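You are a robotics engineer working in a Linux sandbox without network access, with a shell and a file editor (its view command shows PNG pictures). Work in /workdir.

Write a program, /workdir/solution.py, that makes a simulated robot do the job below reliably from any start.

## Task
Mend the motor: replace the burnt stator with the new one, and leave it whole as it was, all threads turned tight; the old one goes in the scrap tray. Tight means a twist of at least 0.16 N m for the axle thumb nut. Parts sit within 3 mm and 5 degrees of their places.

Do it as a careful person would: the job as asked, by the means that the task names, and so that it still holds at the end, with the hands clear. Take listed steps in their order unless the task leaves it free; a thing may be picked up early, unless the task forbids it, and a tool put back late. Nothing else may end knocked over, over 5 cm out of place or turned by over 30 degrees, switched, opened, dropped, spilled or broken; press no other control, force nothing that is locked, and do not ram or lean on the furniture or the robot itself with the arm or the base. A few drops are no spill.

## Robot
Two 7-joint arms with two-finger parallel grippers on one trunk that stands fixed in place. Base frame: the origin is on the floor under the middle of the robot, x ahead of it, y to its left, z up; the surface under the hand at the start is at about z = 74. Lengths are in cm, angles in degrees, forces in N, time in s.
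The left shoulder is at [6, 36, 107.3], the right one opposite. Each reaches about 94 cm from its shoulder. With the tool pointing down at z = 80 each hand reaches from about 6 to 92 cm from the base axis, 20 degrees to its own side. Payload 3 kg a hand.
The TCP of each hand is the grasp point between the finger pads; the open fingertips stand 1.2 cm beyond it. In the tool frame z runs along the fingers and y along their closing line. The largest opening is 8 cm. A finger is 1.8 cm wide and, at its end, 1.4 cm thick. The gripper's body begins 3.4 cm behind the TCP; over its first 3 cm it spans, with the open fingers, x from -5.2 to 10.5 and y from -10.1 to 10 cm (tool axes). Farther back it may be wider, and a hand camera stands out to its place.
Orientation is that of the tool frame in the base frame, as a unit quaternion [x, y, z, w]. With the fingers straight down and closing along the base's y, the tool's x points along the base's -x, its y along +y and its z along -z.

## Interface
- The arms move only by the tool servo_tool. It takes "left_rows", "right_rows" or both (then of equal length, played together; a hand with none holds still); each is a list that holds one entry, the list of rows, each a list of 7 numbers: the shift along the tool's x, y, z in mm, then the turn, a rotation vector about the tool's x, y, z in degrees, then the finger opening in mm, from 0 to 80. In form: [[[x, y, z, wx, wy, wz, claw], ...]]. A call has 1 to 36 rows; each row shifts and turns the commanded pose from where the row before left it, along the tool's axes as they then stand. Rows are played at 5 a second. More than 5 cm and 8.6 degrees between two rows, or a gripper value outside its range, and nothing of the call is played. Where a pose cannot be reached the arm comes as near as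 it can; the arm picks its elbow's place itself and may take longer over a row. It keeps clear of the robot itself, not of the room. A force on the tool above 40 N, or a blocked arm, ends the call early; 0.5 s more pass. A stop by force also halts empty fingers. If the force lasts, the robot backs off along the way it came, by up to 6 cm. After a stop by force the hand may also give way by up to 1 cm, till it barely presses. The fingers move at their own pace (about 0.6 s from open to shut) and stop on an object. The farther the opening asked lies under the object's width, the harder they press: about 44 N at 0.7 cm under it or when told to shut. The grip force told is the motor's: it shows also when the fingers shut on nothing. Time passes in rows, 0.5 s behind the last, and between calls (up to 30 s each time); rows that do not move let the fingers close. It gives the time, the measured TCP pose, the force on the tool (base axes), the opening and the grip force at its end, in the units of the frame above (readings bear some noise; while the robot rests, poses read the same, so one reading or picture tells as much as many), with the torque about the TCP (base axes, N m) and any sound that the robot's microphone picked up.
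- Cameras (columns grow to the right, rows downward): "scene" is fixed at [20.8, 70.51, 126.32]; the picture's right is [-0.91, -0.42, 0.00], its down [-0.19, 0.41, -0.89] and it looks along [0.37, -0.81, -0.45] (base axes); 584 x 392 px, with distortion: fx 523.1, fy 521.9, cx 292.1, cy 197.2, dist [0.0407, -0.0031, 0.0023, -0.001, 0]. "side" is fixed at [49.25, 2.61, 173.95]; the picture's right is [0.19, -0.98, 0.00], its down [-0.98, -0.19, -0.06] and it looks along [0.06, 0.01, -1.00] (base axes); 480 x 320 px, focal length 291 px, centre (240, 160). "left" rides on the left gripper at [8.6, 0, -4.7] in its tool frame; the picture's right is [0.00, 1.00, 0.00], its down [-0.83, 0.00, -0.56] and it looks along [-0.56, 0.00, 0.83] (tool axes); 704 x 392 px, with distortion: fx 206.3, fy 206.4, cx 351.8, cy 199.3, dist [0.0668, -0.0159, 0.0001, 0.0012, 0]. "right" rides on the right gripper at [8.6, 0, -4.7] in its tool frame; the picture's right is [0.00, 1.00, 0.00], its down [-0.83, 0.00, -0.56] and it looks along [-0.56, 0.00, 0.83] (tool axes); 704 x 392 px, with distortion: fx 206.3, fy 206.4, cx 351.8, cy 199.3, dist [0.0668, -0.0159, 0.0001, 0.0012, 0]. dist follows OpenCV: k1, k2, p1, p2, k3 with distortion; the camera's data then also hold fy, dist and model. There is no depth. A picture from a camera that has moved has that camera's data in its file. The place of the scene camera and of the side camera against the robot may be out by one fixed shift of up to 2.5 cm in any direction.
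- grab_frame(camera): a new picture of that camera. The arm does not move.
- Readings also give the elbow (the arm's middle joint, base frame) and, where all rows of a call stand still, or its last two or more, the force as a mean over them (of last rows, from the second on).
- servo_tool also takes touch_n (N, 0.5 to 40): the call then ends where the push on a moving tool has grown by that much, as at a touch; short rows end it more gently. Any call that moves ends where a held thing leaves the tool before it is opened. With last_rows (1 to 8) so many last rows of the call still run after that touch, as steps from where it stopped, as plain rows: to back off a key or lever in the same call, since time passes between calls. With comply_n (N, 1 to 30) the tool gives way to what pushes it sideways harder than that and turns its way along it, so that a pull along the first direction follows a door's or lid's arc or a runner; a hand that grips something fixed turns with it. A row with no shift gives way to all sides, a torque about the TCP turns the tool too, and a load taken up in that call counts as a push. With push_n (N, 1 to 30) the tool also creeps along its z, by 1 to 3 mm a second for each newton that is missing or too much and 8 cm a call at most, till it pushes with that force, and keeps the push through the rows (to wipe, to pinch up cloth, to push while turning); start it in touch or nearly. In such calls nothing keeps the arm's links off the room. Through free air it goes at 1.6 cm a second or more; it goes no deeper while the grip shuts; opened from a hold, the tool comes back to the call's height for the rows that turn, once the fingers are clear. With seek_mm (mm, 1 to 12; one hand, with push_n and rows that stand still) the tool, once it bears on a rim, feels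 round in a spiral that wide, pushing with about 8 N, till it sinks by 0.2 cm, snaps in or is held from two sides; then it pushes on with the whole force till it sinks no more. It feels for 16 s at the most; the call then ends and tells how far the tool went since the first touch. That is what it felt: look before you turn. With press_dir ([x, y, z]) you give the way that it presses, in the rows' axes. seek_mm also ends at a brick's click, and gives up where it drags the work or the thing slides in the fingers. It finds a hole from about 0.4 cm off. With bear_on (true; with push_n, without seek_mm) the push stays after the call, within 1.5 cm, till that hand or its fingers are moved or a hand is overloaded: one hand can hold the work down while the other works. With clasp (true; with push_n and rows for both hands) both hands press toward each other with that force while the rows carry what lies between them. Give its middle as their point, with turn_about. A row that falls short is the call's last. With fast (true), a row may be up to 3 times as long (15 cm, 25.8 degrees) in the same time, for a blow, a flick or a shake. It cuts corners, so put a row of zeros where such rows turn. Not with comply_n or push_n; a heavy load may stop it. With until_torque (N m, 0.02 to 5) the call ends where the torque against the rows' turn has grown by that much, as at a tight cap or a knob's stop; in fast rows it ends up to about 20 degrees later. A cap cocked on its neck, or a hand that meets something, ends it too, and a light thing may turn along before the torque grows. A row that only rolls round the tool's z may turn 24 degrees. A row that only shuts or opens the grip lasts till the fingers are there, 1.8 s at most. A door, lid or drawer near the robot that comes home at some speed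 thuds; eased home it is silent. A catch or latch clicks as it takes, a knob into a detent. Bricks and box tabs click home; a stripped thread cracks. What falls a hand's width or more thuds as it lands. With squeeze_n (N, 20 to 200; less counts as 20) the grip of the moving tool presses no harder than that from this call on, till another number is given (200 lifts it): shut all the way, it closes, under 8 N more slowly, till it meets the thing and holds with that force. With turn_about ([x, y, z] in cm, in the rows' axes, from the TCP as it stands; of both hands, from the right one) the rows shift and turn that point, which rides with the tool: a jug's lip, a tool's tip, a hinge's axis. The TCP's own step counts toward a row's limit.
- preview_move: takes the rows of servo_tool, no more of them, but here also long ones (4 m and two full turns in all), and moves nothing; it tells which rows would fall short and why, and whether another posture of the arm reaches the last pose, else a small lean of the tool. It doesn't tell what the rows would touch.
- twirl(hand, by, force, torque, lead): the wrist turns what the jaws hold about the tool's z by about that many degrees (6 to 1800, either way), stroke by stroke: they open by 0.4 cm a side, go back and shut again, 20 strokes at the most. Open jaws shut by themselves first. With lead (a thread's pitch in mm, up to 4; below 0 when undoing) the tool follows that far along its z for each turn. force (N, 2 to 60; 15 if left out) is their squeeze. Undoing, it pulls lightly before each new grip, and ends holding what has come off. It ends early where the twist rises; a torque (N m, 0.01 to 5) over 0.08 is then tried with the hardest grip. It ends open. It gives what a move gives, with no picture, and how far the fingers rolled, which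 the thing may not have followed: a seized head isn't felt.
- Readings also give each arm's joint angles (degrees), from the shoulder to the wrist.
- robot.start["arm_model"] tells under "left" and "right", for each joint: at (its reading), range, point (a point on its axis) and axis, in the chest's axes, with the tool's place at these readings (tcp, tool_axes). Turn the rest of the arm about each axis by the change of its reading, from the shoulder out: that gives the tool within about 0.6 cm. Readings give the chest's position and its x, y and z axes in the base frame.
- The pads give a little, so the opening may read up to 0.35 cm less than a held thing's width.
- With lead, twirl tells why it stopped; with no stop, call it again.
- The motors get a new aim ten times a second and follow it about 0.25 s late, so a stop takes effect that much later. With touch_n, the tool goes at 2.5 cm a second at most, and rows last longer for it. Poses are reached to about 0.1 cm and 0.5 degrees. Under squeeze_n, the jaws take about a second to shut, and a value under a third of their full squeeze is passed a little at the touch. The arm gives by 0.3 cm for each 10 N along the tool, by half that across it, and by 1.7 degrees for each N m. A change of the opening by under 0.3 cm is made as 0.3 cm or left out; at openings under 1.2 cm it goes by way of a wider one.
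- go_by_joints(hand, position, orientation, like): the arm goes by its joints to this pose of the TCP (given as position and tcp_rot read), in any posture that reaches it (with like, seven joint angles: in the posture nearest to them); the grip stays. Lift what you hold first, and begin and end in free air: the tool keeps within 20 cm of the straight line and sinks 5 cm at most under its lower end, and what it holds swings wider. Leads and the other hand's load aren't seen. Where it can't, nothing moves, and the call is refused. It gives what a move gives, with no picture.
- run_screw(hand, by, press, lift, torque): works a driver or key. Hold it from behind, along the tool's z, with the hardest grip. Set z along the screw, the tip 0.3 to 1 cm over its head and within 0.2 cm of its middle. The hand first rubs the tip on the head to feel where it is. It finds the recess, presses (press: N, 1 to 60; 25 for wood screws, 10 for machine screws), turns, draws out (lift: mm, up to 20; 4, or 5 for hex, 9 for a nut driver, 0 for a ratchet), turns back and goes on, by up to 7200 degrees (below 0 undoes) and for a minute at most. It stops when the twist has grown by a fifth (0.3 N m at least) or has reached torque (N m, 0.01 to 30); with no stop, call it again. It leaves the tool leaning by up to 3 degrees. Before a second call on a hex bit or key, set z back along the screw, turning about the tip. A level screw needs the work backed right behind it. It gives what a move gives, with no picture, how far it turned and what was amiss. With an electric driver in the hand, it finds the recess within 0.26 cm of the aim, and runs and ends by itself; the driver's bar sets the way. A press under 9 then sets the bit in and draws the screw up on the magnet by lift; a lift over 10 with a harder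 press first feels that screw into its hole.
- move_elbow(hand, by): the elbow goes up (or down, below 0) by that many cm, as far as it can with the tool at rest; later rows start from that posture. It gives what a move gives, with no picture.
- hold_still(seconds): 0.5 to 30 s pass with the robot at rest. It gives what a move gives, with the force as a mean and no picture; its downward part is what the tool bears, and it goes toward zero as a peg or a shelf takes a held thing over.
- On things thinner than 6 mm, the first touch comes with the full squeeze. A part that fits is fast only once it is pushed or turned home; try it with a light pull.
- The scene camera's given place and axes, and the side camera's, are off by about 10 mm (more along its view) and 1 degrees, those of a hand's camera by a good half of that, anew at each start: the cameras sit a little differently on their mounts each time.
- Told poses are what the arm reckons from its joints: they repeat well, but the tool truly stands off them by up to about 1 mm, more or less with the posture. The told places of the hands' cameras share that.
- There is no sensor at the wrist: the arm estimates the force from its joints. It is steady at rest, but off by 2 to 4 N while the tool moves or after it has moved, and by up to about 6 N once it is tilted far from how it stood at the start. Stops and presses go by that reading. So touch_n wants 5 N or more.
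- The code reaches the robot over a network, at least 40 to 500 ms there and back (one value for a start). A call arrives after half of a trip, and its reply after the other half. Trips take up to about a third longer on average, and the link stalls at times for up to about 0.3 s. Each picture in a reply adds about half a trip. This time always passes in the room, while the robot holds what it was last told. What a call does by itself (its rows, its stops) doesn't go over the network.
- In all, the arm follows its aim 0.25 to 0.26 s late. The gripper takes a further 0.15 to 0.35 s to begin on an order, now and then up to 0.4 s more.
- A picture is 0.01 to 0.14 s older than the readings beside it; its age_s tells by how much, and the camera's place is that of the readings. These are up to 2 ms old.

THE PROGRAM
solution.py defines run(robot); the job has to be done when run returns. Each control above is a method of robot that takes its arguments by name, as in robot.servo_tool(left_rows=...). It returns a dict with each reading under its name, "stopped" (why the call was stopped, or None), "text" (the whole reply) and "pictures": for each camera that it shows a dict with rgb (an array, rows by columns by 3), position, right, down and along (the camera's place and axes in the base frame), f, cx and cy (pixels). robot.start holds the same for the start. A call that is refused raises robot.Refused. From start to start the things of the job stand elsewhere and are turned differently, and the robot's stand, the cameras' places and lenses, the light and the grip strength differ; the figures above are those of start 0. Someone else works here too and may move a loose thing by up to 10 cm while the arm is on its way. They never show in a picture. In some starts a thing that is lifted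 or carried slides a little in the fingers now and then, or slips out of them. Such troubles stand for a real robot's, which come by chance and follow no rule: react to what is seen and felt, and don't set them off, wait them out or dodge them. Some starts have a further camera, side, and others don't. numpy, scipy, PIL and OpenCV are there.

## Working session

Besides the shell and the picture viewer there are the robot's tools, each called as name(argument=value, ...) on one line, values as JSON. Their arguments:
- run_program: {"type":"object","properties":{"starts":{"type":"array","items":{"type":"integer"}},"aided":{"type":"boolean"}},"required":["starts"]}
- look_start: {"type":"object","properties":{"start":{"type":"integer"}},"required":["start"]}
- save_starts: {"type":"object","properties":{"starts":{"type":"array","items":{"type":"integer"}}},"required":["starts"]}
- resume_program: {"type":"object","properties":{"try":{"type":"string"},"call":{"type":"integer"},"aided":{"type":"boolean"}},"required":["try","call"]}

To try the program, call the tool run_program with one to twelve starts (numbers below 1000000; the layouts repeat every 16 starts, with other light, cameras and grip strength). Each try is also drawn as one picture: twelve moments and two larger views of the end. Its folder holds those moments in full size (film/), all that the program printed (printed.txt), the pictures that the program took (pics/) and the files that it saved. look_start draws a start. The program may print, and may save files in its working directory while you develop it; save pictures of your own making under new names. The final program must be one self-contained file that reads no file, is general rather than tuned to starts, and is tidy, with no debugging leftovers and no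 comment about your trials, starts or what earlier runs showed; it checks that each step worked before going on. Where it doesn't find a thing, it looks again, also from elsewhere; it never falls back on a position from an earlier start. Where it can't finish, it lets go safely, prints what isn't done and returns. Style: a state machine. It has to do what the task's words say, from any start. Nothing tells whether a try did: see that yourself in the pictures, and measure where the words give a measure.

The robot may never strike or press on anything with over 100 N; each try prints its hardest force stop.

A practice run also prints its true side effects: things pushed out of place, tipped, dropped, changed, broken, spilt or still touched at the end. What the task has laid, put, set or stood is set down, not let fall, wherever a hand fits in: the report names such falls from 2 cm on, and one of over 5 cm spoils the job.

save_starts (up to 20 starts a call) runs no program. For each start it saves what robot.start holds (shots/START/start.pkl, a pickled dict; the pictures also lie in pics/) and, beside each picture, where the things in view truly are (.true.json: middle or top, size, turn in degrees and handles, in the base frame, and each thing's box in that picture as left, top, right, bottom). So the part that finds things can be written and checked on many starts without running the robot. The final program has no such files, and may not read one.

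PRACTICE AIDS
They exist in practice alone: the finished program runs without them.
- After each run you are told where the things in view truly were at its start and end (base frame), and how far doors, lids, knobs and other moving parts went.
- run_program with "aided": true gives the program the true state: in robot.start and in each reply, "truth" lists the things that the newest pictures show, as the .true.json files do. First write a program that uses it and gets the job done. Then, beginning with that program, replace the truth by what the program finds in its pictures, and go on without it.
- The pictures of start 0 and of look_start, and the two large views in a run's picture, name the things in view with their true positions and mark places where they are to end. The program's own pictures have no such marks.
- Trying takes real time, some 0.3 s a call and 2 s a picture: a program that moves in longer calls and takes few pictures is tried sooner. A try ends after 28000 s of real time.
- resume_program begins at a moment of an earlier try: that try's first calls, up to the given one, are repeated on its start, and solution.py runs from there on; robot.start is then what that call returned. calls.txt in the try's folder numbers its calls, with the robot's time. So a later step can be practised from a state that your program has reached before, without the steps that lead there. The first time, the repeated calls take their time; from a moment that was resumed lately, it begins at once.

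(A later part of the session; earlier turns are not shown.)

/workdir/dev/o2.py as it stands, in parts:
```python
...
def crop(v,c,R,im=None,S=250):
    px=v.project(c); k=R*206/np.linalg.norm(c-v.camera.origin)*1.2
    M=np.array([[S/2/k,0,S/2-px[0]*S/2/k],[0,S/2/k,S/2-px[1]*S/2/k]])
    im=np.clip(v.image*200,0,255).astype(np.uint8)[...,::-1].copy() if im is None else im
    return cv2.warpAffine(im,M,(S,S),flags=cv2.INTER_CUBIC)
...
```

run_program(starts=[400,401,402,403,404,405,406,407,408,409,410,411])

```text
start 400: the program ran to its end; ended at 564 s after 297 calls; force stops 0; side effects: none; picture: runs/053_start400/film.png
truly, at the start (base frame, cm): new stator middle [47.9, -11.1, 74.7], turned 106.0 degrees; brass collar middle [65.5, -1.0, 81.5], turned -90.0 degrees; motor bell middle [65.5, -1.0, 79.9], turned -90.0 degrees; axle thumb nut middle [65.5, -1.0, 82.6], turned -90.0 degrees; burnt stator middle [65.5, -1.0, 79.5], turned -90.0 degrees; scrap tray top [67.0, 23.0, 74.4], turned -90.0 degrees; scrap tray middle [67.0, 23.0, 75.5], turned -90.0 degrees
truly, at the end (base frame, cm): new stator middle [65.5, -1.0, 79.5], turned -90.0 degrees; brass collar middle [65.5, -1.0, 81.5], turned -90.0 degrees; motor bell middle [65.5, -1.0, 79.9], turned -89.0 degrees; axle thumb nut middle [65.5, -1.0, 82.6], turned -77.0 degrees; burnt stator middle [67.1, 22.9, 75.1], turned -60.0 degrees; scrap tray top [67.0, 23.0, 74.4], turned -90.0 degrees
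The motor is mended: new stator in, nut tight, burnt stator in the tray.

start 401: the program ran to its end; ended at 595 s after 299 calls; force stops 0; side effects: none; picture: runs/053_start401/film.png
truly, at the start (base frame, cm): new stator middle [56.7, -10.9, 74.7], turned -9.0 degrees; brass collar middle [70.5, -6.0, 81.5], turned -90.0 degrees; motor bell middle [70.5, -6.0, 79.9], turned -90.0 degrees; axle thumb nut middle [70.5, -6.0, 82.6], turned -90.0 degrees; burnt stator middle [70.5, -6.0, 79.5], turned -90.0 degrees; scrap tray top [72.0, 18.0, 74.4], turned -90.0 degrees; scrap tray middle [72.0, 18.0, 75.5], turned -90.0 degrees
truly, at the end (base frame, cm): new stator middle [70.5, -6.0, 79.5], turned -91.0 degrees; brass collar middle [70.5, -6.0, 81.5], turned -90.0 degrees; motor bell middle [70.5, -6.0, 79.9], turned -88.0 degrees; axle thumb nut middle [70.5, -6.0, 82.6], turned -81.0 degrees; burnt stator middle [72.0, 17.8, 75.1], turned -120.0 degrees; scrap tray top [72.0, 18.0, 74.4], turned -90.0 degrees
The motor is mended: new stator in, nut tight, burnt stator in the tray.

start 402: the program ran to its end; ended at 614 s after 281 calls; force stops 0; side effects: none; picture: runs/053_start402/film.png
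truly, at the start (base frame, cm): new stator middle [61.5, -16.5, 74.7], turned 129.0 degrees; brass collar middle [70.5, -16.0, 81.5], turned -90.0 degrees; motor bell middle [70.5, -16.0, 79.9], turned -90.0 degrees; axle thumb nut middle [70.5, -16.0, 82.6], turned -90.0 degrees; burnt stator middle [70.5, -16.0, 79.5], turned -90.0 degrees; scrap tray top [72.0, 8.0, 74.4], turned -90.0 degrees; scrap tray middle [72.0, 8.0, 75.5], turned -90.0 degrees
truly, at the end (base frame, cm): new stator middle [70.5, -16.0, 79.5], turned -91.0 degrees; brass collar middle [70.5, -16.0, 81.5], turned -90.0 degrees; motor bell middle [70.5, -16.0, 79.9], turned -91.0 degrees; axle thumb nut middle [70.5, -16.0, 82.6], turned -83.0 degrees; burnt stator middle [70.5, 8.0, 75.1], turned -90.0 degrees; scrap tray top [72.0, 8.0, 74.4], turned -90.0 degrees
The motor is mended: new stator in, nut tight, burnt stator in the tray.

start 403: the program ran to its end; ended at 580 s after 324 calls; force stops 0; side effects: none; picture: runs/053_start403/film.png
truly, at the start (base frame, cm): new stator middle [70.8, -28.1, 74.7], turned 105.0 degrees; brass collar middle [65.5, -11.0, 81.5], turned -90.0 degrees; motor bell middle [65.5, -11.0, 79.9], turned -90.0 degrees; axle thumb nut middle [65.5, -11.0, 82.6], turned -90.0 degrees; burnt stator middle [65.5, -11.0, 79.5], turned -90.0 degrees; scrap tray top [67.0, 13.0, 74.4], turned -90.0 degrees; scrap tray middle [67.0, 13.0, 75.5], turned -90.0 degrees
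truly, at the end (base frame, cm): new stator middle [65.5, -11.0, 79.5], turned -90.0 degrees; brass collar middle [65.5, -11.0, 81.5], turned -90.0 degrees; motor bell middle [65.5, -11.0, 79.9], turned -91.0 degrees; axle thumb nut middle [65.5, -11.0, 82.6], turned -98.0 degrees; burnt stator middle [66.9, 13.0, 75.1], turned -60.0 degrees; scrap tray top [67.0, 13.0, 74.4], turned -90.0 degrees
Setback in 'fit_on' (new stator): it slipped from the fingers
The motor is mended: new stator in, nut tight, burnt stator in the tray.

start 404: the program ran to its end; ended at 552 s after 300 calls; force stops 0; side effects: none; picture: runs/053_start404/film.png
truly, at the start (base frame, cm): new stator middle [62.0, 1.8, 74.7], turned 91.0 degrees; brass collar middle [65.5, -11.0, 81.5], turned -90.0 degrees; motor bell middle [65.5, -11.0, 79.9], turned -90.0 degrees; axle thumb nut middle [65.5, -11.0, 82.6], turned -90.0 degrees; burnt stator middle [65.5, -11.0, 79.5], turned -90.0 degrees; scrap tray top [67.0, 13.0, 74.4], turned -90.0 degrees; scrap tray middle [67.0, 13.0, 75.5], turned -90.0 degrees
truly, at the end (base frame, cm): new stator middle [65.5, -11.0, 79.5], turned -90.0 degrees; brass collar middle [65.5, -11.0, 81.5], turned -90.0 degrees; motor bell middle [65.5, -11.0, 79.9], turned -91.0 degrees; axle thumb nut middle [65.5, -11.0, 82.6], turned -80.0 degrees; burnt stator middle [67.0, 13.0, 75.1], turned -60.0 degrees; scrap tray top [67.0, 13.0, 74.4], turned -90.0 degrees
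The motor is mended: new stator in, nut tight, burnt stator in the tray.

start 405: the program ran to its end; ended at 556 s after 322 calls; force stops 0; side effects: none; picture: runs/053_start405/film.png
truly, at the start (base frame, cm): new stator middle [55.6, -14.8, 74.7], turned 10.0 degrees; brass collar middle [70.5, -1.0, 81.5], turned -90.0 degrees; motor bell middle [70.5, -1.0, 79.9], turned -90.0 degrees; axle thumb nut middle [70.5, -1.0, 82.6], turned -90.0 degrees; burnt stator middle [70.5, -1.0, 79.5], turned -90.0 degrees; scrap tray top [72.0, 23.0, 74.4], turned -90.0 degrees; scrap tray middle [72.0, 23.0, 75.5], turned -90.0 degrees; leaflet middle [96.1, 9.9, 87.3], turned -101.0 degrees
truly, at the end (base frame, cm): new stator middle [70.5, -1.0, 79.5], turned -90.0 degrees; brass collar middle [70.5, -1.0, 81.5], turned -90.0 degrees; motor bell middle [70.5, -1.0, 79.9], turned -91.0 degrees; axle thumb nut middle [70.5, -1.0, 82.6], turned -79.0 degrees; burnt stator middle [71.9, 22.8, 75.1], turned -60.0 degrees; scrap tray top [72.0, 23.0, 74.4], turned -90.0 degrees
The motor is mended: new stator in, nut tight, burnt stator in the tray.

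start 406: the program ran to its end; ended at 776 s after 352 calls; force stops 0; side effects: none; picture: runs/053_start406/film.png
truly, at the start (base frame, cm): new stator middle [86.0, -23.5, 74.7], turned 30.0 degrees; brass collar middle [75.5, -6.0, 81.5], turned -90.0 degrees; motor bell middle [75.5, -6.0, 79.9], turned -90.0 degrees; axle thumb nut middle [75.5, -6.0, 82.6], turned -90.0 degrees; burnt stator middle [75.5, -6.0, 79.5], turned -90.0 degrees; scrap tray top [77.0, 18.0, 74.4], turned -90.0 degrees; scrap tray middle [77.0, 18.0, 75.5], turned -90.0 degrees
truly, at the end (base frame, cm): new stator middle [75.5, -6.0, 79.5], turned -90.0 degrees; motor bell middle [75.5, -6.0, 79.9], turned -91.0 degrees; axle thumb nut middle [75.5, -6.0, 82.6], turned -81.0 degrees; burnt stator middle [76.9, 17.9, 75.1], turned -60.0 degrees; scrap tray top [77.0, 18.0, 74.4], turned -90.0 degrees
The motor is mended: new stator in, nut tight, burnt stator in the tray.

start 407: the program ran to its end; ended at 644 s after 349 calls; force stops 0; side effects: none; picture: runs/053_start407/film.png
truly, at the start (base frame, cm): new stator middle [65.2, -14.4, 74.7], turned -60.0 degrees; brass collar middle [75.5, -1.0, 81.5], turned -90.0 degrees; motor bell middle [75.5, -1.0, 79.9], turned -90.0 degrees; axle thumb nut middle [75.5, -1.0, 82.6], turned -90.0 degrees; burnt stator middle [75.5, -1.0, 79.5], turned -90.0 degrees; scrap tray top [77.0, 23.0, 74.4], turned -90.0 degrees; scrap tray middle [77.0, 23.0, 75.5], turned -90.0 degrees
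truly, at the end (base frame, cm): new stator middle [75.5, -1.0, 79.5], turned -90.0 degrees; brass collar middle [75.5, -1.0, 81.5], turned -90.0 degrees; motor bell middle [75.5, -1.0, 79.9], turned -91.0 degrees; axle thumb nut middle [75.5, -1.0, 82.6], turned -33.0 degrees; burnt stator middle [76.9, 23.0, 75.1], turned -120.0 degrees; scrap tray top [77.0, 23.0, 74.4], turned -90.0 degrees
Setback in 'fit_on' (new stator): it slipped from the fingers
Setback in 'fit_on' (thumb nut): it slipped from the fingers
The motor is mended: new stator in, nut tight, burnt stator in the tray.

start 408: the program ran to its end; ended at 822 s after 364 calls; force stops 0; side effects: none; picture: runs/053_start408/film.png
truly, at the start (base frame, cm): new stator middle [83.8, -2.7, 74.7], turned -94.0 degrees; brass collar middle [75.5, -1.0, 81.5], turned -90.0 degrees; motor bell middle [75.5, -1.0, 79.9], turned -90.0 degrees; axle thumb nut middle [75.5, -1.0, 82.6], turned -90.0 degrees; burnt stator middle [75.5, -1.0, 79.5], turned -90.0 degrees; scrap tray top [77.0, 23.0, 74.4], turned -90.0 degrees; scrap tray middle [77.0, 23.0, 75.5], turned -90.0 degrees
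truly, at the end (base frame, cm): new stator middle [75.5, -1.0, 79.5], turned -90.0 degrees; brass collar middle [75.5, -1.0, 81.5], turned -89.0 degrees; motor bell middle [75.5, -1.0, 79.9], turned -88.0 degrees; axle thumb nut middle [75.5, -1.0, 82.6], turned -79.0 degrees; burnt stator middle [76.9, 22.8, 75.1], turned -60.0 degrees; scrap tray top [77.0, 23.0, 74.4], turned -90.0 degrees
The motor is mended: new stator in, nut tight, burnt stator in the tray.

start 409: the program ran to its end; ended at 513 s after 287 calls; force stops 0; side effects: none; picture: runs/053_start409/film.png
truly, at the start (base frame, cm): new stator middle [58.4, -15.4, 74.7], turned 78.0 degrees; brass collar middle [50.5, -11.0, 81.5], turned -90.0 degrees; motor bell middle [50.5, -11.0, 79.9], turned -90.0 degrees; axle thumb nut middle [50.5, -11.0, 82.6], turned -90.0 degrees; burnt stator middle [50.5, -11.0, 79.5], turned -90.0 degrees; scrap tray top [52.0, 13.0, 74.4], turned -90.0 degrees; scrap tray middle [52.0, 13.0, 75.5], turned -90.0 degrees; leaflet middle [79.7, -9.9, 87.3], turned -103.0 degrees
truly, at the end (base frame, cm): new stator middle [50.5, -11.0, 79.5], turned -89.0 degrees; brass collar middle [50.5, -11.0, 81.5], turned -90.0 degrees; motor bell middle [50.5, -11.0, 79.9], turned -91.0 degrees; axle thumb nut middle [50.5, -11.0, 82.6], turned -78.0 degrees; burnt stator middle [52.0, 13.0, 75.1], turned -120.0 degrees; scrap tray top [52.0, 13.0, 74.4], turned -90.0 degrees; scrap tray middle [52.0, 13.0, 75.5], turned -90.0 degrees
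The motor is mended: new stator in, nut tight, burnt stator in the tray.

start 410: the program ran to its end; ended at 674 s after 370 calls; force stops 0; side effects: none; picture: runs/053_start410/film.png
truly, at the start (base frame, cm): new stator middle [66.3, -18.0, 74.7], turned 164.0 degrees; brass collar middle [75.5, 4.0, 81.5], turned -90.0 degrees; motor bell middle [75.5, 4.0, 79.9], turned -90.0 degrees; axle thumb nut middle [75.5, 4.0, 82.6], turned -90.0 degrees; burnt stator middle [75.5, 4.0, 79.5], turned -90.0 degrees; scrap tray top [65.4, 4.5, 74.4], turned 89.0 degrees; scrap tray middle [65.4, 4.5, 75.5], turned 89.0 degrees
truly, at the end (base frame, cm): new stator middle [75.5, 4.0, 79.5], turned -91.0 degrees; brass collar middle [75.5, 4.0, 81.5], turned -91.0 degrees; motor bell middle [75.5, 4.0, 79.9], turned -87.0 degrees; axle thumb nut middle [75.5, 4.0, 82.6], turned -80.0 degrees; burnt stator middle [65.5, 4.5, 75.1], turned -61.0 degrees; scrap tray top [65.4, 4.5, 74.4], turned 89.0 degrees
The motor is mended: new stator in, nut tight, burnt stator in the tray.

start 411: the program ran to its end; ended at 721 s after 367 calls; force stops 0; side effects: none; picture: runs/053_start411/film.png
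truly, at the start (base frame, cm): new stator middle [69.6, -23.2, 74.7], turned -4.0 degrees; brass collar middle [75.5, -6.0, 81.5], turned -90.0 degrees; motor bell middle [75.5, -6.0, 79.9], turned -90.0 degrees; axle thumb nut middle [75.5, -6.0, 82.6], turned -90.0 degrees; burnt stator middle [75.5, -6.0, 79.5], turned -90.0 degrees; scrap tray top [77.0, 18.0, 74.4], turned -90.0 degrees; scrap tray middle [77.0, 18.0, 75.5], turned -90.0 degrees
truly, at the end (base frame, cm): new stator middle [75.5, -6.0, 79.5], turned -91.0 degrees; brass collar middle [75.5, -6.0, 81.5], turned -90.0 degrees; motor bell middle [75.5, -6.0, 79.9], turned -89.0 degrees; axle thumb nut middle [75.5, -6.0, 82.6], turned -99.0 degrees; burnt stator middle [77.0, 17.9, 75.1], turned -120.0 degrees; scrap tray top [77.0, 18.0, 74.4], turned -90.0 degrees
Setback in 'fit_on' (thumb nut): it slipped from the fingers
The motor is mended: new stator in, nut tight, burnt stator in the tray.
```

```bash
cd /workdir && cmp solution.py tmp/final_053.py && echo same && wc -l solution.py && ls runs | tail -15
```

```text
same
1705 solution.py
051_start296
052_start242
052_start253
053_start400
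053_start401
053_start402
053_start403
053_start404
053_start405
053_start406
053_start407
053_start408
053_start409
053_start410
053_start411
```

View /workdir/runs/053_start406/film.png

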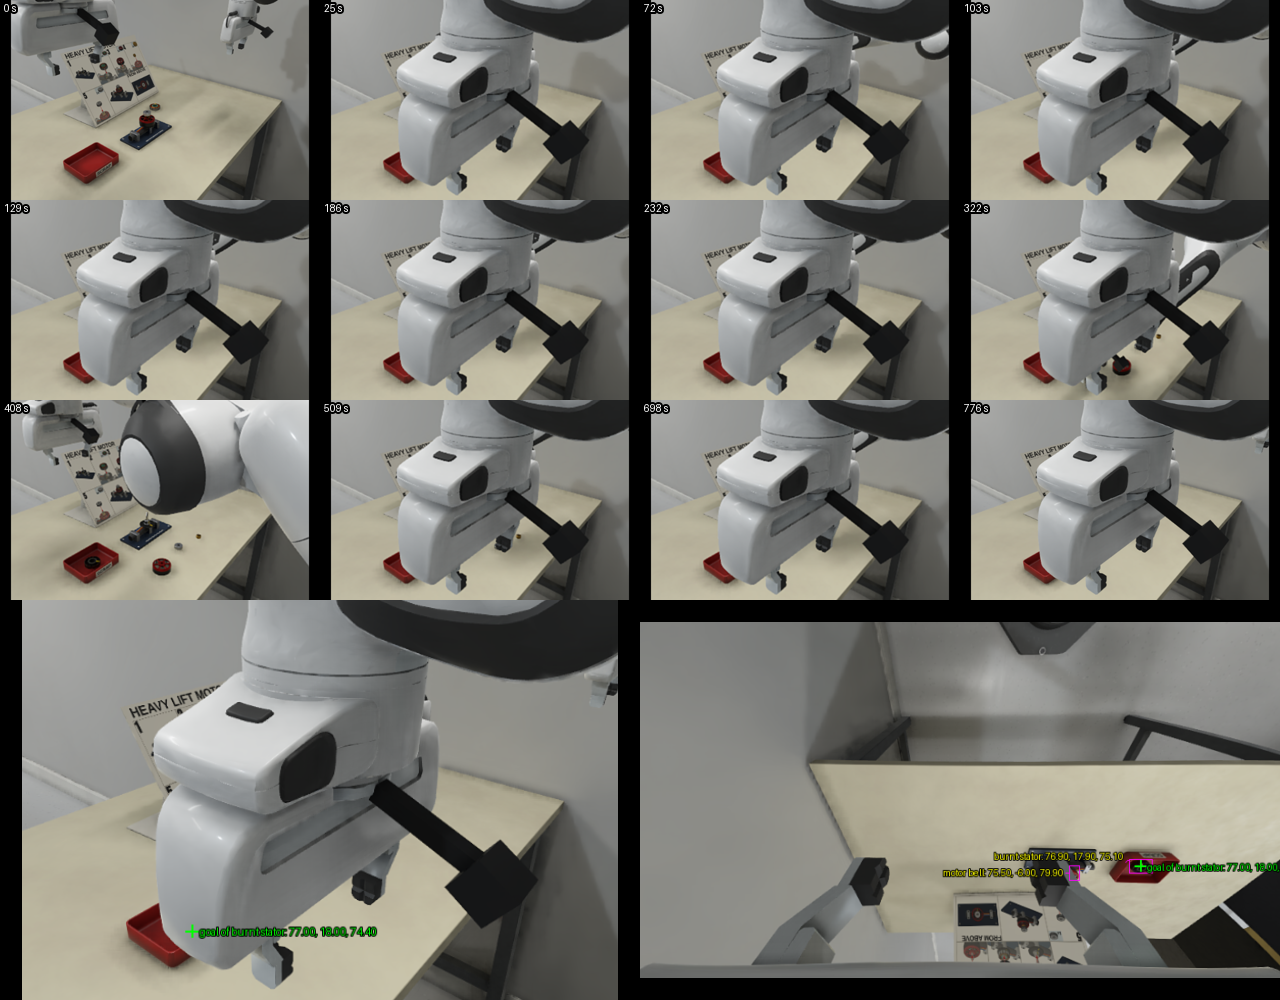

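run_program(starts=[412,413,414,415,416,417,418,419,420,421,422,423])

```text
start 412: the program ran to its end; ended at 566 s after 312 calls; force stops 0; side effects: none; picture: runs/054_start412/film.png
truly, at the start (base frame, cm): new stator middle [62.4, -28.9, 74.7], turned -126.0 degrees; brass collar middle [80.5, -11.0, 81.5], turned -90.0 degrees; motor bell middle [80.5, -11.0, 79.9], turned -90.0 degrees; axle thumb nut middle [80.5, -11.0, 82.6], turned -90.0 degrees; burnt stator middle [80.5, -11.0, 79.5], turned -90.0 degrees; scrap tray top [82.0, 13.0, 74.4], turned -90.0 degrees; scrap tray middle [82.0, 13.0, 75.5], turned -90.0 degrees
truly, at the end (base frame, cm): new stator middle [80.5, -11.0, 79.5], turned -90.0 degrees; brass collar middle [80.5, -11.0, 81.5], turned -90.0 degrees; motor bell middle [80.5, -11.0, 79.9], turned -89.0 degrees; axle thumb nut middle [80.5, -11.0, 82.6], turned -83.0 degrees; burnt stator middle [80.5, 12.8, 75.1], turned -90.0 degrees; scrap tray top [82.0, 13.0, 74.4], turned -90.0 degrees
The motor is mended: new stator in, nut tight, burnt stator in the tray.

start 413: the program ran to its end; ended at 572 s after 320 calls; force stops 0; side effects: none; picture: runs/054_start413/film.png
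truly, at the start (base frame, cm): new stator middle [81.1, -25.2, 74.7], turned -98.0 degrees; brass collar middle [75.5, -6.0, 81.5], turned -90.0 degrees; motor bell middle [75.5, -6.0, 79.9], turned -90.0 degrees; axle thumb nut middle [75.5, -6.0, 82.6], turned -90.0 degrees; burnt stator middle [75.5, -6.0, 79.5], turned -90.0 degrees; scrap tray top [77.0, 18.0, 74.4], turned -90.0 degrees; scrap tray middle [77.0, 18.0, 75.5], turned -90.0 degrees
truly, at the end (base frame, cm): new stator middle [75.5, -6.0, 79.5], turned -90.0 degrees; motor bell middle [75.5, -6.0, 79.9], turned -91.0 degrees; axle thumb nut middle [75.5, -6.0, 82.6], turned -80.0 degrees; burnt stator middle [77.0, 17.9, 75.1], turned -60.0 degrees; scrap tray top [77.0, 18.0, 74.4], turned -90.0 degrees
The motor is mended: new stator in, nut tight, burnt stator in the tray.

start 414: the program ran to its end; ended at 637 s after 361 calls; force stops 0; side effects: none; picture: runs/054_start414/film.png
truly, at the start (base frame, cm): new stator middle [68.3, -17.2, 74.7], turned 171.0 degrees; brass collar middle [75.5, -11.0, 81.5], turned -90.0 degrees; motor bell middle [75.5, -11.0, 79.9], turned -90.0 degrees; axle thumb nut middle [75.5, -11.0, 82.6], turned -90.0 degrees; burnt stator middle [75.5, -11.0, 79.5], turned -90.0 degrees; scrap tray top [77.0, 13.0, 74.4], turned -90.0 degrees; scrap tray middle [77.0, 13.0, 75.5], turned -90.0 degrees
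truly, at the end (base frame, cm): new stator middle [75.5, -11.0, 79.5], turned -90.0 degrees; brass collar middle [75.5, -11.0, 81.5], turned -91.0 degrees; motor bell middle [75.5, -11.0, 79.9], turned -92.0 degrees; axle thumb nut middle [75.5, -11.0, 82.6], turned 98.0 degrees; burnt stator middle [76.9, 13.0, 75.1], turned -60.0 degrees; scrap tray top [77.0, 13.0, 74.4], turned -90.0 degrees
The motor is mended: new stator in, nut tight, burnt stator in the tray.

start 415: the program ran to its end; ended at 673 s after 370 calls; force stops 0; side effects: none; picture: runs/054_start415/film.png
truly, at the start (base frame, cm): new stator middle [70.4, -36.4, 74.7], turned 102.0 degrees; brass collar middle [75.5, -11.0, 81.5], turned -90.0 degrees; motor bell middle [75.5, -11.0, 79.9], turned -90.0 degrees; axle thumb nut middle [75.5, -11.0, 82.6], turned -90.0 degrees; burnt stator middle [75.5, -11.0, 79.5], turned -90.0 degrees; scrap tray top [77.0, 13.0, 74.4], turned -90.0 degrees; scrap tray middle [77.0, 13.0, 75.5], turned -90.0 degrees
truly, at the end (base frame, cm): new stator middle [75.5, -11.0, 79.5], turned -89.0 degrees; brass collar middle [75.5, -11.0, 81.5], turned -90.0 degrees; motor bell middle [75.5, -11.0, 79.9], turned -91.0 degrees; axle thumb nut middle [75.5, -11.0, 82.6], turned -82.0 degrees; burnt stator middle [76.9, 13.0, 75.1], turned -60.0 degrees; scrap tray top [77.0, 13.0, 74.4], turned -90.0 degrees
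The motor is mended: new stator in, nut tight, burnt stator in the tray.

start 416: the program ran to its end; ended at 699 s after 341 calls; force stops 0; side effects: none; picture: runs/054_start416/film.png
truly, at the start (base frame, cm): new stator middle [47.9, -11.1, 74.7], turned 106.0 degrees; brass collar middle [65.5, -1.0, 81.5], turned -90.0 degrees; motor bell middle [65.5, -1.0, 79.9], turned -90.0 degrees; axle thumb nut middle [65.5, -1.0, 82.6], turned -90.0 degrees; burnt stator middle [65.5, -1.0, 79.5], turned -90.0 degrees; scrap tray top [67.0, 23.0, 74.4], turned -90.0 degrees; scrap tray middle [67.0, 23.0, 75.5], turned -90.0 degrees
truly, at the end (base frame, cm): new stator middle [65.5, -1.0, 79.5], turned -92.0 degrees; brass collar middle [65.5, -1.0, 81.5], turned -91.0 degrees; motor bell middle [65.5, -1.0, 79.9], turned -91.0 degrees; axle thumb nut middle [65.5, -1.0, 82.6], turned -77.0 degrees; burnt stator middle [67.0, 22.8, 75.1], turned -120.0 degrees; scrap tray top [67.0, 23.0, 74.4], turned -90.0 degrees
Setback in 'fit_on' (new stator): it slipped from the fingers
The motor is mended: new stator in, nut tight, burnt stator in the tray.

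start 417: the program ran to its end; ended at 521 s after 292 calls; force stops 0; side effects: none; picture: runs/054_start417/film.png
truly, at the start (base frame, cm): new stator middle [56.7, -10.9, 74.7], turned -9.0 degrees; brass collar middle [70.5, -6.0, 81.5], turned -90.0 degrees; motor bell middle [70.5, -6.0, 79.9], turned -90.0 degrees; axle thumb nut middle [70.5, -6.0, 82.6], turned -90.0 degrees; burnt stator middle [70.5, -6.0, 79.5], turned -90.0 degrees; scrap tray top [72.0, 18.0, 74.4], turned -90.0 degrees; scrap tray middle [72.0, 18.0, 75.5], turned -90.0 degrees
truly, at the end (base frame, cm): new stator middle [70.5, -6.0, 79.5], turned -91.0 degrees; brass collar middle [70.5, -6.0, 81.5], turned -90.0 degrees; motor bell middle [70.5, -6.0, 79.9], turned -91.0 degrees; axle thumb nut middle [70.5, -6.0, 82.6], turned -81.0 degrees; burnt stator middle [71.9, 17.8, 75.1], turned -60.0 degrees; scrap tray top [72.0, 18.0, 74.4], turned -90.0 degrees
The motor is mended: new stator in, nut tight, burnt stator in the tray.

start 418: the program ran to its end; ended at 560 s after 280 calls; force stops 0; side effects: none; picture: runs/054_start418/film.png
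truly, at the start (base frame, cm): new stator middle [61.5, -16.5, 74.7], turned 129.0 degrees; brass collar middle [70.5, -16.0, 81.5], turned -90.0 degrees; motor bell middle [70.5, -16.0, 79.9], turned -90.0 degrees; axle thumb nut middle [70.5, -16.0, 82.6], turned -90.0 degrees; burnt stator middle [70.5, -16.0, 79.5], turned -90.0 degrees; scrap tray top [72.0, 8.0, 74.4], turned -90.0 degrees; scrap tray middle [72.0, 8.0, 75.5], turned -90.0 degrees
truly, at the end (base frame, cm): new stator middle [70.5, -16.0, 79.5], turned -91.0 degrees; brass collar middle [70.5, -16.0, 81.5], turned -90.0 degrees; motor bell middle [70.5, -16.0, 79.9], turned -89.0 degrees; axle thumb nut middle [70.5, -16.0, 82.6], turned -84.0 degrees; burnt stator middle [70.4, 7.9, 75.1], turned -91.0 degrees; scrap tray top [72.0, 8.0, 74.4], turned -90.0 degrees
The motor is mended: new stator in, nut tight, burnt stator in the tray.

start 419: the program ran to its end; ended at 571 s after 332 calls; force stops 0; side effects: none; picture: runs/054_start419/film.png
truly, at the start (base frame, cm): new stator middle [70.8, -28.1, 74.7], turned 105.0 degrees; brass collar middle [65.5, -11.0, 81.5], turned -90.0 degrees; motor bell middle [65.5, -11.0, 79.9], turned -90.0 degrees; axle thumb nut middle [65.5, -11.0, 82.6], turned -90.0 degrees; burnt stator middle [65.5, -11.0, 79.5], turned -90.0 degrees; scrap tray top [67.0, 13.0, 74.4], turned -90.0 degrees; scrap tray middle [67.0, 13.0, 75.5], turned -90.0 degrees
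truly, at the end (base frame, cm): new stator middle [65.5, -11.0, 79.5], turned -90.0 degrees; brass collar middle [65.5, -11.0, 81.5], turned -90.0 degrees; motor bell middle [65.5, -11.0, 79.9], turned -89.0 degrees; axle thumb nut middle [65.5, -11.0, 82.6], turned -81.0 degrees; burnt stator middle [67.0, 12.8, 75.1], turned -60.0 degrees; scrap tray top [67.0, 13.0, 74.4], turned -90.0 degrees
The motor is mended: new stator in, nut tight, burnt stator in the tray.

start 420: the program ran to its end; ended at 566 s after 307 calls; force stops 0; side effects: none; picture: runs/054_start420/film.png
truly, at the start (base frame, cm): new stator middle [62.0, 1.8, 74.7], turned 91.0 degrees; brass collar middle [65.5, -11.0, 81.5], turned -90.0 degrees; motor bell middle [65.5, -11.0, 79.9], turned -90.0 degrees; axle thumb nut middle [65.5, -11.0, 82.6], turned -90.0 degrees; burnt stator middle [65.5, -11.0, 79.5], turned -90.0 degrees; scrap tray top [67.0, 13.0, 74.4], turned -90.0 degrees; leaflet middle [84.2, -21.7, 87.3], turned -88.0 degrees; scrap tray middle [67.0, 13.0, 75.5], turned -90.0 degrees
truly, at the end (base frame, cm): new stator middle [65.5, -11.0, 79.5], turned -91.0 degrees; brass collar middle [65.5, -11.0, 81.5], turned -90.0 degrees; motor bell middle [65.5, -11.0, 79.9], turned -88.0 degrees; axle thumb nut middle [65.5, -11.0, 82.6], turned -81.0 degrees; burnt stator middle [67.0, 12.9, 75.1], turned -60.0 degrees; scrap tray top [67.0, 13.0, 74.4], turned -90.0 degrees
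The motor is mended: new stator in, nut tight, burnt stator in the tray.

start 421: the program ran to its end; ended at 565 s after 310 calls; force stops 0; side effects: none; picture: runs/054_start421/film.png
truly, at the start (base frame, cm): new stator middle [55.6, -14.8, 74.7], turned 10.0 degrees; brass collar middle [70.5, -1.0, 81.5], turned -90.0 degrees; motor bell middle [70.5, -1.0, 79.9], turned -90.0 degrees; axle thumb nut middle [70.5, -1.0, 82.6], turned -90.0 degrees; burnt stator middle [70.5, -1.0, 79.5], turned -90.0 degrees; scrap tray top [72.0, 23.0, 74.4], turned -90.0 degrees; scrap tray middle [72.0, 23.0, 75.5], turned -90.0 degrees
truly, at the end (base frame, cm): new stator middle [70.5, -1.0, 79.5], turned -91.0 degrees; brass collar middle [70.5, -1.0, 81.5], turned -90.0 degrees; motor bell middle [70.5, -1.0, 79.9], turned -91.0 degrees; axle thumb nut middle [70.5, -1.0, 82.6], turned -78.0 degrees; burnt stator middle [72.0, 23.0, 75.1], turned -120.0 degrees; scrap tray top [72.0, 23.0, 74.4], turned -90.0 degrees
The motor is mended: new stator in, nut tight, burnt stator in the tray.

start 422: the program ran to its end; ended at 770 s after 366 calls; force stops 0; side effects: none; picture: runs/054_start422/film.png
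truly, at the start (base frame, cm): new stator middle [86.0, -23.6, 74.7], turned 30.0 degrees; brass collar middle [75.5, -6.0, 81.5], turned -90.0 degrees; motor bell middle [75.5, -6.0, 79.9], turned -90.0 degrees; axle thumb nut middle [75.5, -6.0, 82.6], turned -90.0 degrees; burnt stator middle [75.5, -6.0, 79.5], turned -90.0 degrees; scrap tray top [77.0, 18.0, 74.4], turned -90.0 degrees; scrap tray middle [77.0, 18.0, 75.5], turned -90.0 degrees
truly, at the end (base frame, cm): new stator middle [75.5, -6.0, 79.5], turned -91.0 degrees; brass collar middle [75.5, -6.0, 81.5], turned -89.0 degrees; motor bell middle [75.5, -6.0, 79.9], turned -91.0 degrees; axle thumb nut middle [75.5, -6.0, 82.6], turned -81.0 degrees; burnt stator middle [77.0, 17.8, 75.1], turned -60.0 degrees; scrap tray top [77.0, 18.0, 74.4], turned -90.0 degrees
The motor is mended: new stator in, nut tight, burnt stator in the tray.

start 423: the program ran to its end; ended at 595 s after 330 calls; force stops 0; side effects: none; picture: runs/054_start423/film.png
truly, at the start (base frame, cm): new stator middle [65.2, -14.4, 74.7], turned -60.0 degrees; brass collar middle [75.5, -1.0, 81.5], turned -90.0 degrees; motor bell middle [75.5, -1.0, 79.9], turned -90.0 degrees; axle thumb nut middle [75.5, -1.0, 82.6], turned -90.0 degrees; burnt stator middle [75.5, -1.0, 79.5], turned -90.0 degrees; scrap tray top [77.0, 23.0, 74.4], turned -90.0 degrees; scrap tray middle [77.0, 23.0, 75.5], turned -90.0 degrees
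truly, at the end (base frame, cm): new stator middle [75.5, -1.0, 79.5], turned -90.0 degrees; brass collar middle [75.5, -1.1, 81.5], turned -90.0 degrees; motor bell middle [75.5, -1.0, 79.9], turned -91.0 degrees; axle thumb nut middle [75.5, -1.0, 82.6], turned -80.0 degrees; burnt stator middle [77.0, 22.9, 75.1], turned -60.0 degrees; scrap tray top [77.0, 23.0, 74.4], turned -90.0 degrees
Setback in 'pick' (bell): it slipped from the fingers
The motor is mended: new stator in, nut tight, burnt stator in the tray.
```

```bash
cd /workdir && for s in 413 414 415; do echo "== $s"; cat runs/054_start$s/printed.txt; ls runs/054_start$s; ls runs/054_start$s/pics | grep png | tail -6; tail -32 runs/054_start$s/calls.txt | cut -c1-220; done
```

```text
== 413
The motor is mended: new stator in, nut tight, burnt stator in the tray.
calls.txt
film
film.png
pics
printed.txt
solution.py
287_right.png
293_right.png
296_right.png
306_right.png
360_right.png
363_right.png
289 506.8 s servo_tool
290 510.1 s servo_tool
291 511.3 s servo_tool
292 513.7 s servo_tool
293 516.6 s servo_tool
294 517.6 s servo_tool
295 520.0 s servo_tool
296 523.0 s servo_tool
297 524.1 s servo_tool
298 526.5 s servo_tool
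299 532.5 s servo_tool
300 534.3 s servo_tool
301 536.6 s servo_tool
302 542.6 s servo_tool
303 543.6 s servo_tool
304 546.0 s servo_tool
305 547.5 s servo_tool
306 548.7 s servo_tool
307 549.8 s servo_tool
308 551.0 s servo_tool
309 552.1 s servo_tool
310 553.3 s servo_tool
311 554.0 s servo_tool
312 554.8 s servo_tool
313 556.6 s servo_tool
314 556.6 s grab_frame
315 557.7 s servo_tool
316 561.2 s servo_tool
317 561.3 s grab_frame
318 564.1 s servo_tool
319 568.8 s servo_tool
320 571.8 s servo_tool
== 414
The motor is mended: new stator in, nut tight, burnt stator in the tray.
calls.txt
film
film.png
pics
printed.txt
solution.py
290_right.png
298_right.png
301_right.png
309_right.png
402_right.png
405_right.png
330 587.8 s servo_tool
331 589.0 s servo_tool
332 590.1 s servo_tool
333 591.3 s servo_tool
334 592.5 s servo_tool
335 593.6 s servo_tool
336 594.8 s servo_tool
337 595.9 s servo_tool
338 597.1 s servo_tool
339 599.4 s servo_tool
340 601.0 s servo_tool
341 607.4 s servo_tool
342 609.0 s servo_tool
343 611.3 s servo_tool
344 612.7 s servo_tool
345 613.9 s servo_tool
346 615.0 s servo_tool
347 616.2 s servo_tool
348 617.3 s servo_tool
349 618.5 s servo_tool
350 619.6 s servo_tool
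351 620.6 s servo_tool
352 621.4 s servo_tool
353 622.1 s servo_tool
354 623.9 s servo_tool
355 623.9 s grab_frame
356 625.0 s servo_tool
357 627.6 s servo_tool
358 627.6 s grab_frame
359 630.2 s servo_tool
360 634.0 s servo_tool
361 637.0 s servo_tool
== 415
The motor is mended: new stator in, nut tight, burnt stator in the tray.
calls.txt
film
film.png
pics
printed.txt
solution.py
318_right.png
324_right.png
328_right.png
336_right.png
411_right.png
414_right.png
339 618.8 s servo_tool
340 623.7 s servo_tool
341 624.9 s servo_tool
342 626.9 s servo_tool
343 629.0 s servo_tool
344 630.3 s servo_tool
345 631.5 s servo_tool
346 632.7 s servo_tool
347 633.9 s servo_tool
348 635.1 s servo_tool
349 636.4 s servo_tool
350 637.6 s servo_tool
351 638.8 s servo_tool
352 640.0 s servo_tool
353 641.3 s servo_tool
354 645.9 s servo_tool
355 647.3 s servo_tool
356 649.4 s servo_tool
357 651.5 s servo_tool
358 652.7 s servo_tool
359 654.0 s servo_tool
360 655.0 s servo_tool
361 655.8 s servo_tool
362 656.6 s servo_tool
363 658.5 s servo_tool
364 658.6 s grab_frame
365 659.8 s servo_tool
366 662.6 s servo_tool
367 662.7 s grab_frame
368 665.7 s servo_tool
369 669.6 s servo_tool
370 672.7 s servo_tool
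```

```bash
cd /workdir && grep -n "def \|^class " solution.py | sed -n 1,200p
```

```text
16:class Trouble(Exception):
20:class OutOfReach(Trouble):
26:class Frame:
29:    def __init__(self, origin, axes):
34:    def at(cls, x, y, z, yaw=0.0, pitch=0.0):
37:    def __matmul__(self, inner):
40:    def inverse(self):
43:    def outward(self, points):
46:    def inward(self, points):
50:    def yaw(self):
54:    def tilt(self):
58:def turned(rotation_vector):
62:def wrap(angle, period=360.0):
66:def apart(a, b):
71:def ramp(value, low, high):
75:def arc(radius, height, count, start=0.0, end=360.0):
82:def ring(radius, height, count=16):
86:def sides(corners, spacing, trim=0.0):
97:def rectangle(half_x, half_y, x=0.0, y=0.0):
101:def border(corners, offset, spacing):
106:def raised(points, height):
134:class Part:
158:    def flip(self):
161:    def blot(self, colour):
166:    def outline(self, eye):
177:    def skin(self):
181:    def flat_yaws(self):
187:def make_parts():
228:def circle_edge(radius, height, stretch, change, eye):
236:def wall_edges(radius, low, high, eye):
246:def box_edges(corners, low, high, change, eye, trim):
253:def plate_outline(eye):
257:def stand_outline(eye):
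262:def motor_outline(eye):
268:def tray_outline(eye):
279:def on_leaflet(points):
312:class View:
315:    def __init__(self, picture, mount, fingers):
333:    def camera(self):
336:    def project(self, points):
348:    def colours(self):
372:    def clear_of(self, bodies):
381:    def sample(self, colour, points):
384:    def find_edges(self, points, tangents, changes, radius):
409:def at_most(values, limit):
414:def pick(image, pixels, method=cv2.INTER_LINEAR):
421:def match(views, marks, frame):
426:def search(views, marks, middle, reach, step, yaws=(0.0,), hidden=(), count=1):
436:    def pixels(level):
440:    def layer(colour, level):
462:def fit(views, outline, frame, spread, radii, mount_spread=FIXED):
472:    def misses(view, points, pixels, normals):
505:def round_profile(view, colour, frame, radii, height):
510:def phase(profile, count):
515:def with_turn(view, part, frame):
532:def fit_tumbled(views, part, place):
566:def tool_frame(pose):
570:def tip_depth(lean):
575:def release_lean(held):
588:def placing(part, held, place, yaw):
596:def skin(boxes):
609:def finger_skins(opening):
613:class Arm:
616:    def __init__(self, robot, side):
633:    def read(self, name):
637:    def tool(self):
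641:    def gap(self):
644:    def bearing(self, place):
647:    def roll_at(self, pose):
650:    def stretch(self, pose):
658:    def reaches(self, pose, margin=1.0):
663:    def within_reach(self, pose):
670:    def look(self):
674:    def rows_through(self, poses):
687:    def rows_to(self, pose, step=3.5):
692:    def rows_round(self, pivot, turn, rise=0.0, step=22.5):
700:    def rows_grip(self, opening):
704:    def rows_rest(self, count):
707:    def send(self, rows, bearing=False, **options):
728:    def take_reading_as_aim(self):
734:    def move(self, pose, step=3.5):
738:    def settle(self, pose):
745:    def feel(self, pose, force, step=0.4, bearing=False):
749:    def grip(self, opening, bearing=False):
752:    def seek(self):
758:    def press(self, force):
765:    def ease_off(self):
770:    def is_wound_up(self):
774:    def unwind(self):
782:    def tuck_elbow(self):
792:class Solid:
795:    def __init__(self, frame, middle, half, rounding=0.0):
801:    def cylinder(cls, frame, radius, low, high):
804:    def distance(self, points):
811:class Bench:
814:    def __init__(self):
822:    def table(self):
825:    def on_axle(self, height, yaw=0.0):
828:    def is_on_axle(self, part):
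831:    def is_askew(self, part):
836:    def stack(self):
840:    def is_seated(self, part):
845:    def in_tray(self, place, margin=0.0):
848:    def is_scrapped(self, part):
855:    def floor(self, place):
861:    def hidden(self, part=None):
870:    def backdrop(self):
877:    def solids(self, but=None):
891:    def room(self, solids, pose, opening, load=None):
908:    def roomiest(self, options, solids):
924:    def table_share(self, views, places, offsets):
930:    def is_bare_table(self, places, radius):
934:    def spot_front(self):
944:    def can_lie(self, part, frame):
953:    def confirm(self, part, views, guess, spread):
961:    def spot(self, part, views, middle, reach):
977:    def patches(self, part, views, colour, middle, reach):
994:    def suspects(self, part, views, middle, reach):
1001:    def identify(self, part, views, place):
1023:    def spot_tray(self, views, middle, reach):
1051:class Job:
1054:    def __init__(self, robot):
1069:    def work(self):
1086:    def survey(self):
1105:    def measure(self):
1134:    def choose(self):
1159:    def find(self):
1175:    def unscrew(self):
1188:    def pick(self):
1214:    def carry(self):
1220:    def park(self):
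1229:    def scrap(self):
1243:    def fit_on(self):
1276:    def start_thread(self):
1287:    def screw_down(self):
1307:    def inspect(self):
1314:    def finish(self):
1319:    def recover(self):
1334:    def give_up(self):
1351:    def switch_to(self, arm):
1363:    def use(self, arm):
1372:    def near_axle(self):
1375:    def load(self):
1378:    def cleared(self, pose, opening, room):
1386:    def travel(self, goal, opening=None):
1413:    def look_from(self, place, height, yaw):
1418:    def look_round(self, place, height):
1420:        def poses(arm):
1424:        def cost(arm):
1434:    def calibrate(self):
1455:    def is_next(self, part):
1459:    def destination(self, arm, held):
1475:    def plan_set_down(self, arm, held, spots, yaws):
1486:    def plan_parking(self):
1507:    def grasps(self):
1527:    def plan_grasp(self):
1547:    def is_gripping(self):
1550:    def check_grip(self):
1554:    def look_again(self, just_found):
1564:    def lift(self):
1576:    def measure_load(self, view):
1588:    def set_down(self, pose, opening):
1599:    def let_go(self, opening):
1610:    def find_tray(self, view):
1620:    def check_scrap(self):
1628:    def turn_range(self):
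1641:    def stroke(self):
1649:    def go_round_nut(self, yaw):
1661:    def turn_nut(self, turn, press=0.0, **options):
1674:    def nut_is_threaded(self):
1683:    def nut_resists(self):
1704:def run(robot):
```

```bash
cd /workdir && python3 -c "
from PIL import Image
ims=[]
for s,names in ((413,['360_right','363_right']),(414,['402_right','405_right']),(415,['411_right','414_right'])):
    for n in names:
        im=Image.open(f'runs/054_start{s}/pics/{n}.png').convert('RGB')
        ims.append(im.crop((272,130,432,330)).resize((400,500),Image.LANCZOS))
W=Image.new('RGB',(1200,1000))
for i,im in enumerate(ims):
    W.paste(im,((i//2)*400,(i%2)*500))
W.save('tmp/end_054.png')
"; sed -n 1276,1335p solution.py; sed -n 1625,1705p solution.py
```

```text
    def start_thread(self):
        """Give the nut, which rests on the axle's tip, its first turn."""
        arm, nut = self.arm, self.nut
        nut.frame = self.bench.on_axle(NUT_REST, (arm.tool @ arm.held).yaw)
        self.turn_nut(self.turn_range()[0] - arm.pose[3], press=0.12)
        if not self.nut_is_threaded():
            raise Trouble("its thread does not take")
        arm.held = None
        arm.grip(NUT_OPEN, bearing=True)
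        return self.choose

    def screw_down(self):
        """Run the nut down stroke by stroke, till it bears a measured twist."""
        arm, bench, nut = self.use(self.main), self.bench, self.nut
        turns = 0
        while not self.tight:
            if turns > MOST_TURNS:
                raise Trouble("it does not get tight")
            low, high = self.stroke()
            self.go_round_nut(high)
            free = self.turn_nut(low - high, press=0.08, until_torque=2.5 * NUT_TWIST)
            arm.grip(NUT_OPEN, bearing=True)
            turns += max(high - arm.pose[3], 45) / 360
            if not free or nut.frame.origin[2] < bench.table + nut.seat + 0.01:
                self.tight = self.nut_resists()
        self.let_go(NUT_OPEN)
        nut.frame = bench.spot(nut, [arm.look()], bench.stand.origin, 1)
        if nut.frame is None:
            raise Trouble("it is not to be seen on the axle")
        return self.choose if bench.is_seated(nut) else self.unscrew

    def inspect(self):
        """Look once more whether the burnt stator lies in the tray."""
        self.use(self.main)
        self.part, self.inspected = self.burnt, True
        self.check_scrap()
        return self.choose

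    def finish(self):
        """Take the hands away."""
        self.switch_to(None)
        print("The motor is mended: new stator in, nut tight, burnt stator in the tray.")

    def recover(self):
        """Get the hand clear after a setback, and find out what became of the part."""
        arm, part = self.arm, self.part
        if arm.held is not None and not self.is_gripping():
            self.last_seen, arm.held = arm.tool.origin, None
        elif part.frame is not None:
            self.last_seen = part.frame.origin
        part.frame = None
        self.tight &= part is not self.nut
        if arm.held is None and arm.gap > arm.opening + 0.15:
            arm.grip(arm.gap + 1.2, bearing=True)
        rise = np.clip(self.bench.table + 12 - arm.pose[2], 0, None if self.near_axle() else HOVER)
        arm.move(arm.pose + rise * UP, 0.7)
        return self.choose if arm.held is None else self.park

    def give_up(self):
        """Lay down what is held, take the hands away, and say what is left to do."""

    # ------------------------------------------------------------ the nut

    def turn_range(self):
        """The lowest and highest yaw between which the main hand turns freely over the axle."""
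        bench, arm = self.bench, self.main
        place = bench.on_axle(self.nut.seat + GRIP).origin
        ends = []
        for step in (-5, 5):
            yaw = middle = round(arm.bearing(place) / 2)
            while abs(yaw - middle) < 110 and arm.reaches((*place, yaw + step, 0), 0) and bench.room(
                    bench.backdrop(), (*place, yaw + step, 0), NUT_OPEN) > 1.5:
                yaw += step
            ends.append(yaw)
        return ends

    def stroke(self):
        """The lowest and highest yaw of a stroke, both with the fingers on the nut's flats."""
        low, high = self.turn_range()
        yaws = [yaw for yaw in self.nut.flat_yaws() if low <= yaw <= high]
        if len(yaws) < 2:
            raise Trouble("the hand has no room to turn")
        return yaws[0], yaws[-1]

    def go_round_nut(self, yaw):
        """Bring the open fingers round the nut on the axle, at a yaw."""
        arm, nut = self.arm, self.nut
        pose = np.array([*nut.frame.origin, yaw, 0]) + (GRIP - 0.05) * UP
        if np.linalg.norm(arm.pose[:3] - pose[:3]) < 0.6:
            arm.send(arm.rows_round(nut.frame.origin, yaw - arm.pose[3]) + arm.rows_to(pose))
            return
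        self.travel(pose + 2.5 * UP, NUT_OPEN)
        if not arm.feel(pose, 8):
            raise Trouble("the fingers met something on the way down")
        arm.settle(pose)

    def turn_nut(self, turn, press=0.0, **options):
        """Shut the fingers and turn the nut along its thread, slowly near its seat; False if the turn was stopped."""
        arm, nut = self.arm, self.nut
        before, rise = arm.pose[3], PITCH * turn / 360
        step = 8 if nut.frame.origin[2] + min(rise, 0) < self.bench.table + nut.seat + PITCH / 2 else 22.5
        rows = arm.rows_grip(NUT_SHUT) + arm.rows_to(arm.pose - press * UP)
        done = arm.send(rows + arm.rows_round(nut.frame.origin, turn, rise, step), True, **options)
        self.check_grip()
        turn = arm.pose[3] - before
        height = max(nut.seat, nut.frame.origin[2] - self.bench.table + PITCH * turn / 360)
        nut.frame = self.bench.on_axle(height, nut.frame.yaw + turn)
        return done

    def nut_is_threaded(self):
        """Whether the nut holds against a light pull."""
        arm = self.arm
        before = arm.tool.origin[2]
        arm.send(arm.rows_to(arm.pose + 0.35 * UP), bearing=True)
        threaded = arm.tool.origin[2] - before < 0.15
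        arm.send(arm.rows_to(arm.pose - 0.35 * UP), bearing=True)
        return threaded

    def nut_resists(self):
        """Turn the nut on in small steps; whether it bears the twist that it needs.

        The wrist's torque is only an estimate, so the fingers have to tell the same: their
        squeeze gives the twist at which the nut stays behind and prises them apart.
        """
        arm = self.arm
        self.go_round_nut(self.stroke()[1])
        idle, at_wrist, narrowest, twist = arm.read("moment")[2], 0.0, np.inf, 0.0
        for step in (0, *[7.5] * 8):
            self.turn_nut(-step)
            at_wrist = max(at_wrist, arm.read("moment")[2] - idle)
            narrowest = min(narrowest, arm.gap)
            if arm.gap > narrowest + 0.07:
                twist = min(at_wrist, arm.read("grasp_force") * NUT_FLAT)
            if twist > 1.25 * NUT_TWIST:
                break
        arm.grip(NUT_OPEN, bearing=True)
        return twist > 1.25 * NUT_TWIST


def run(robot):
    Job(robot).work()
```

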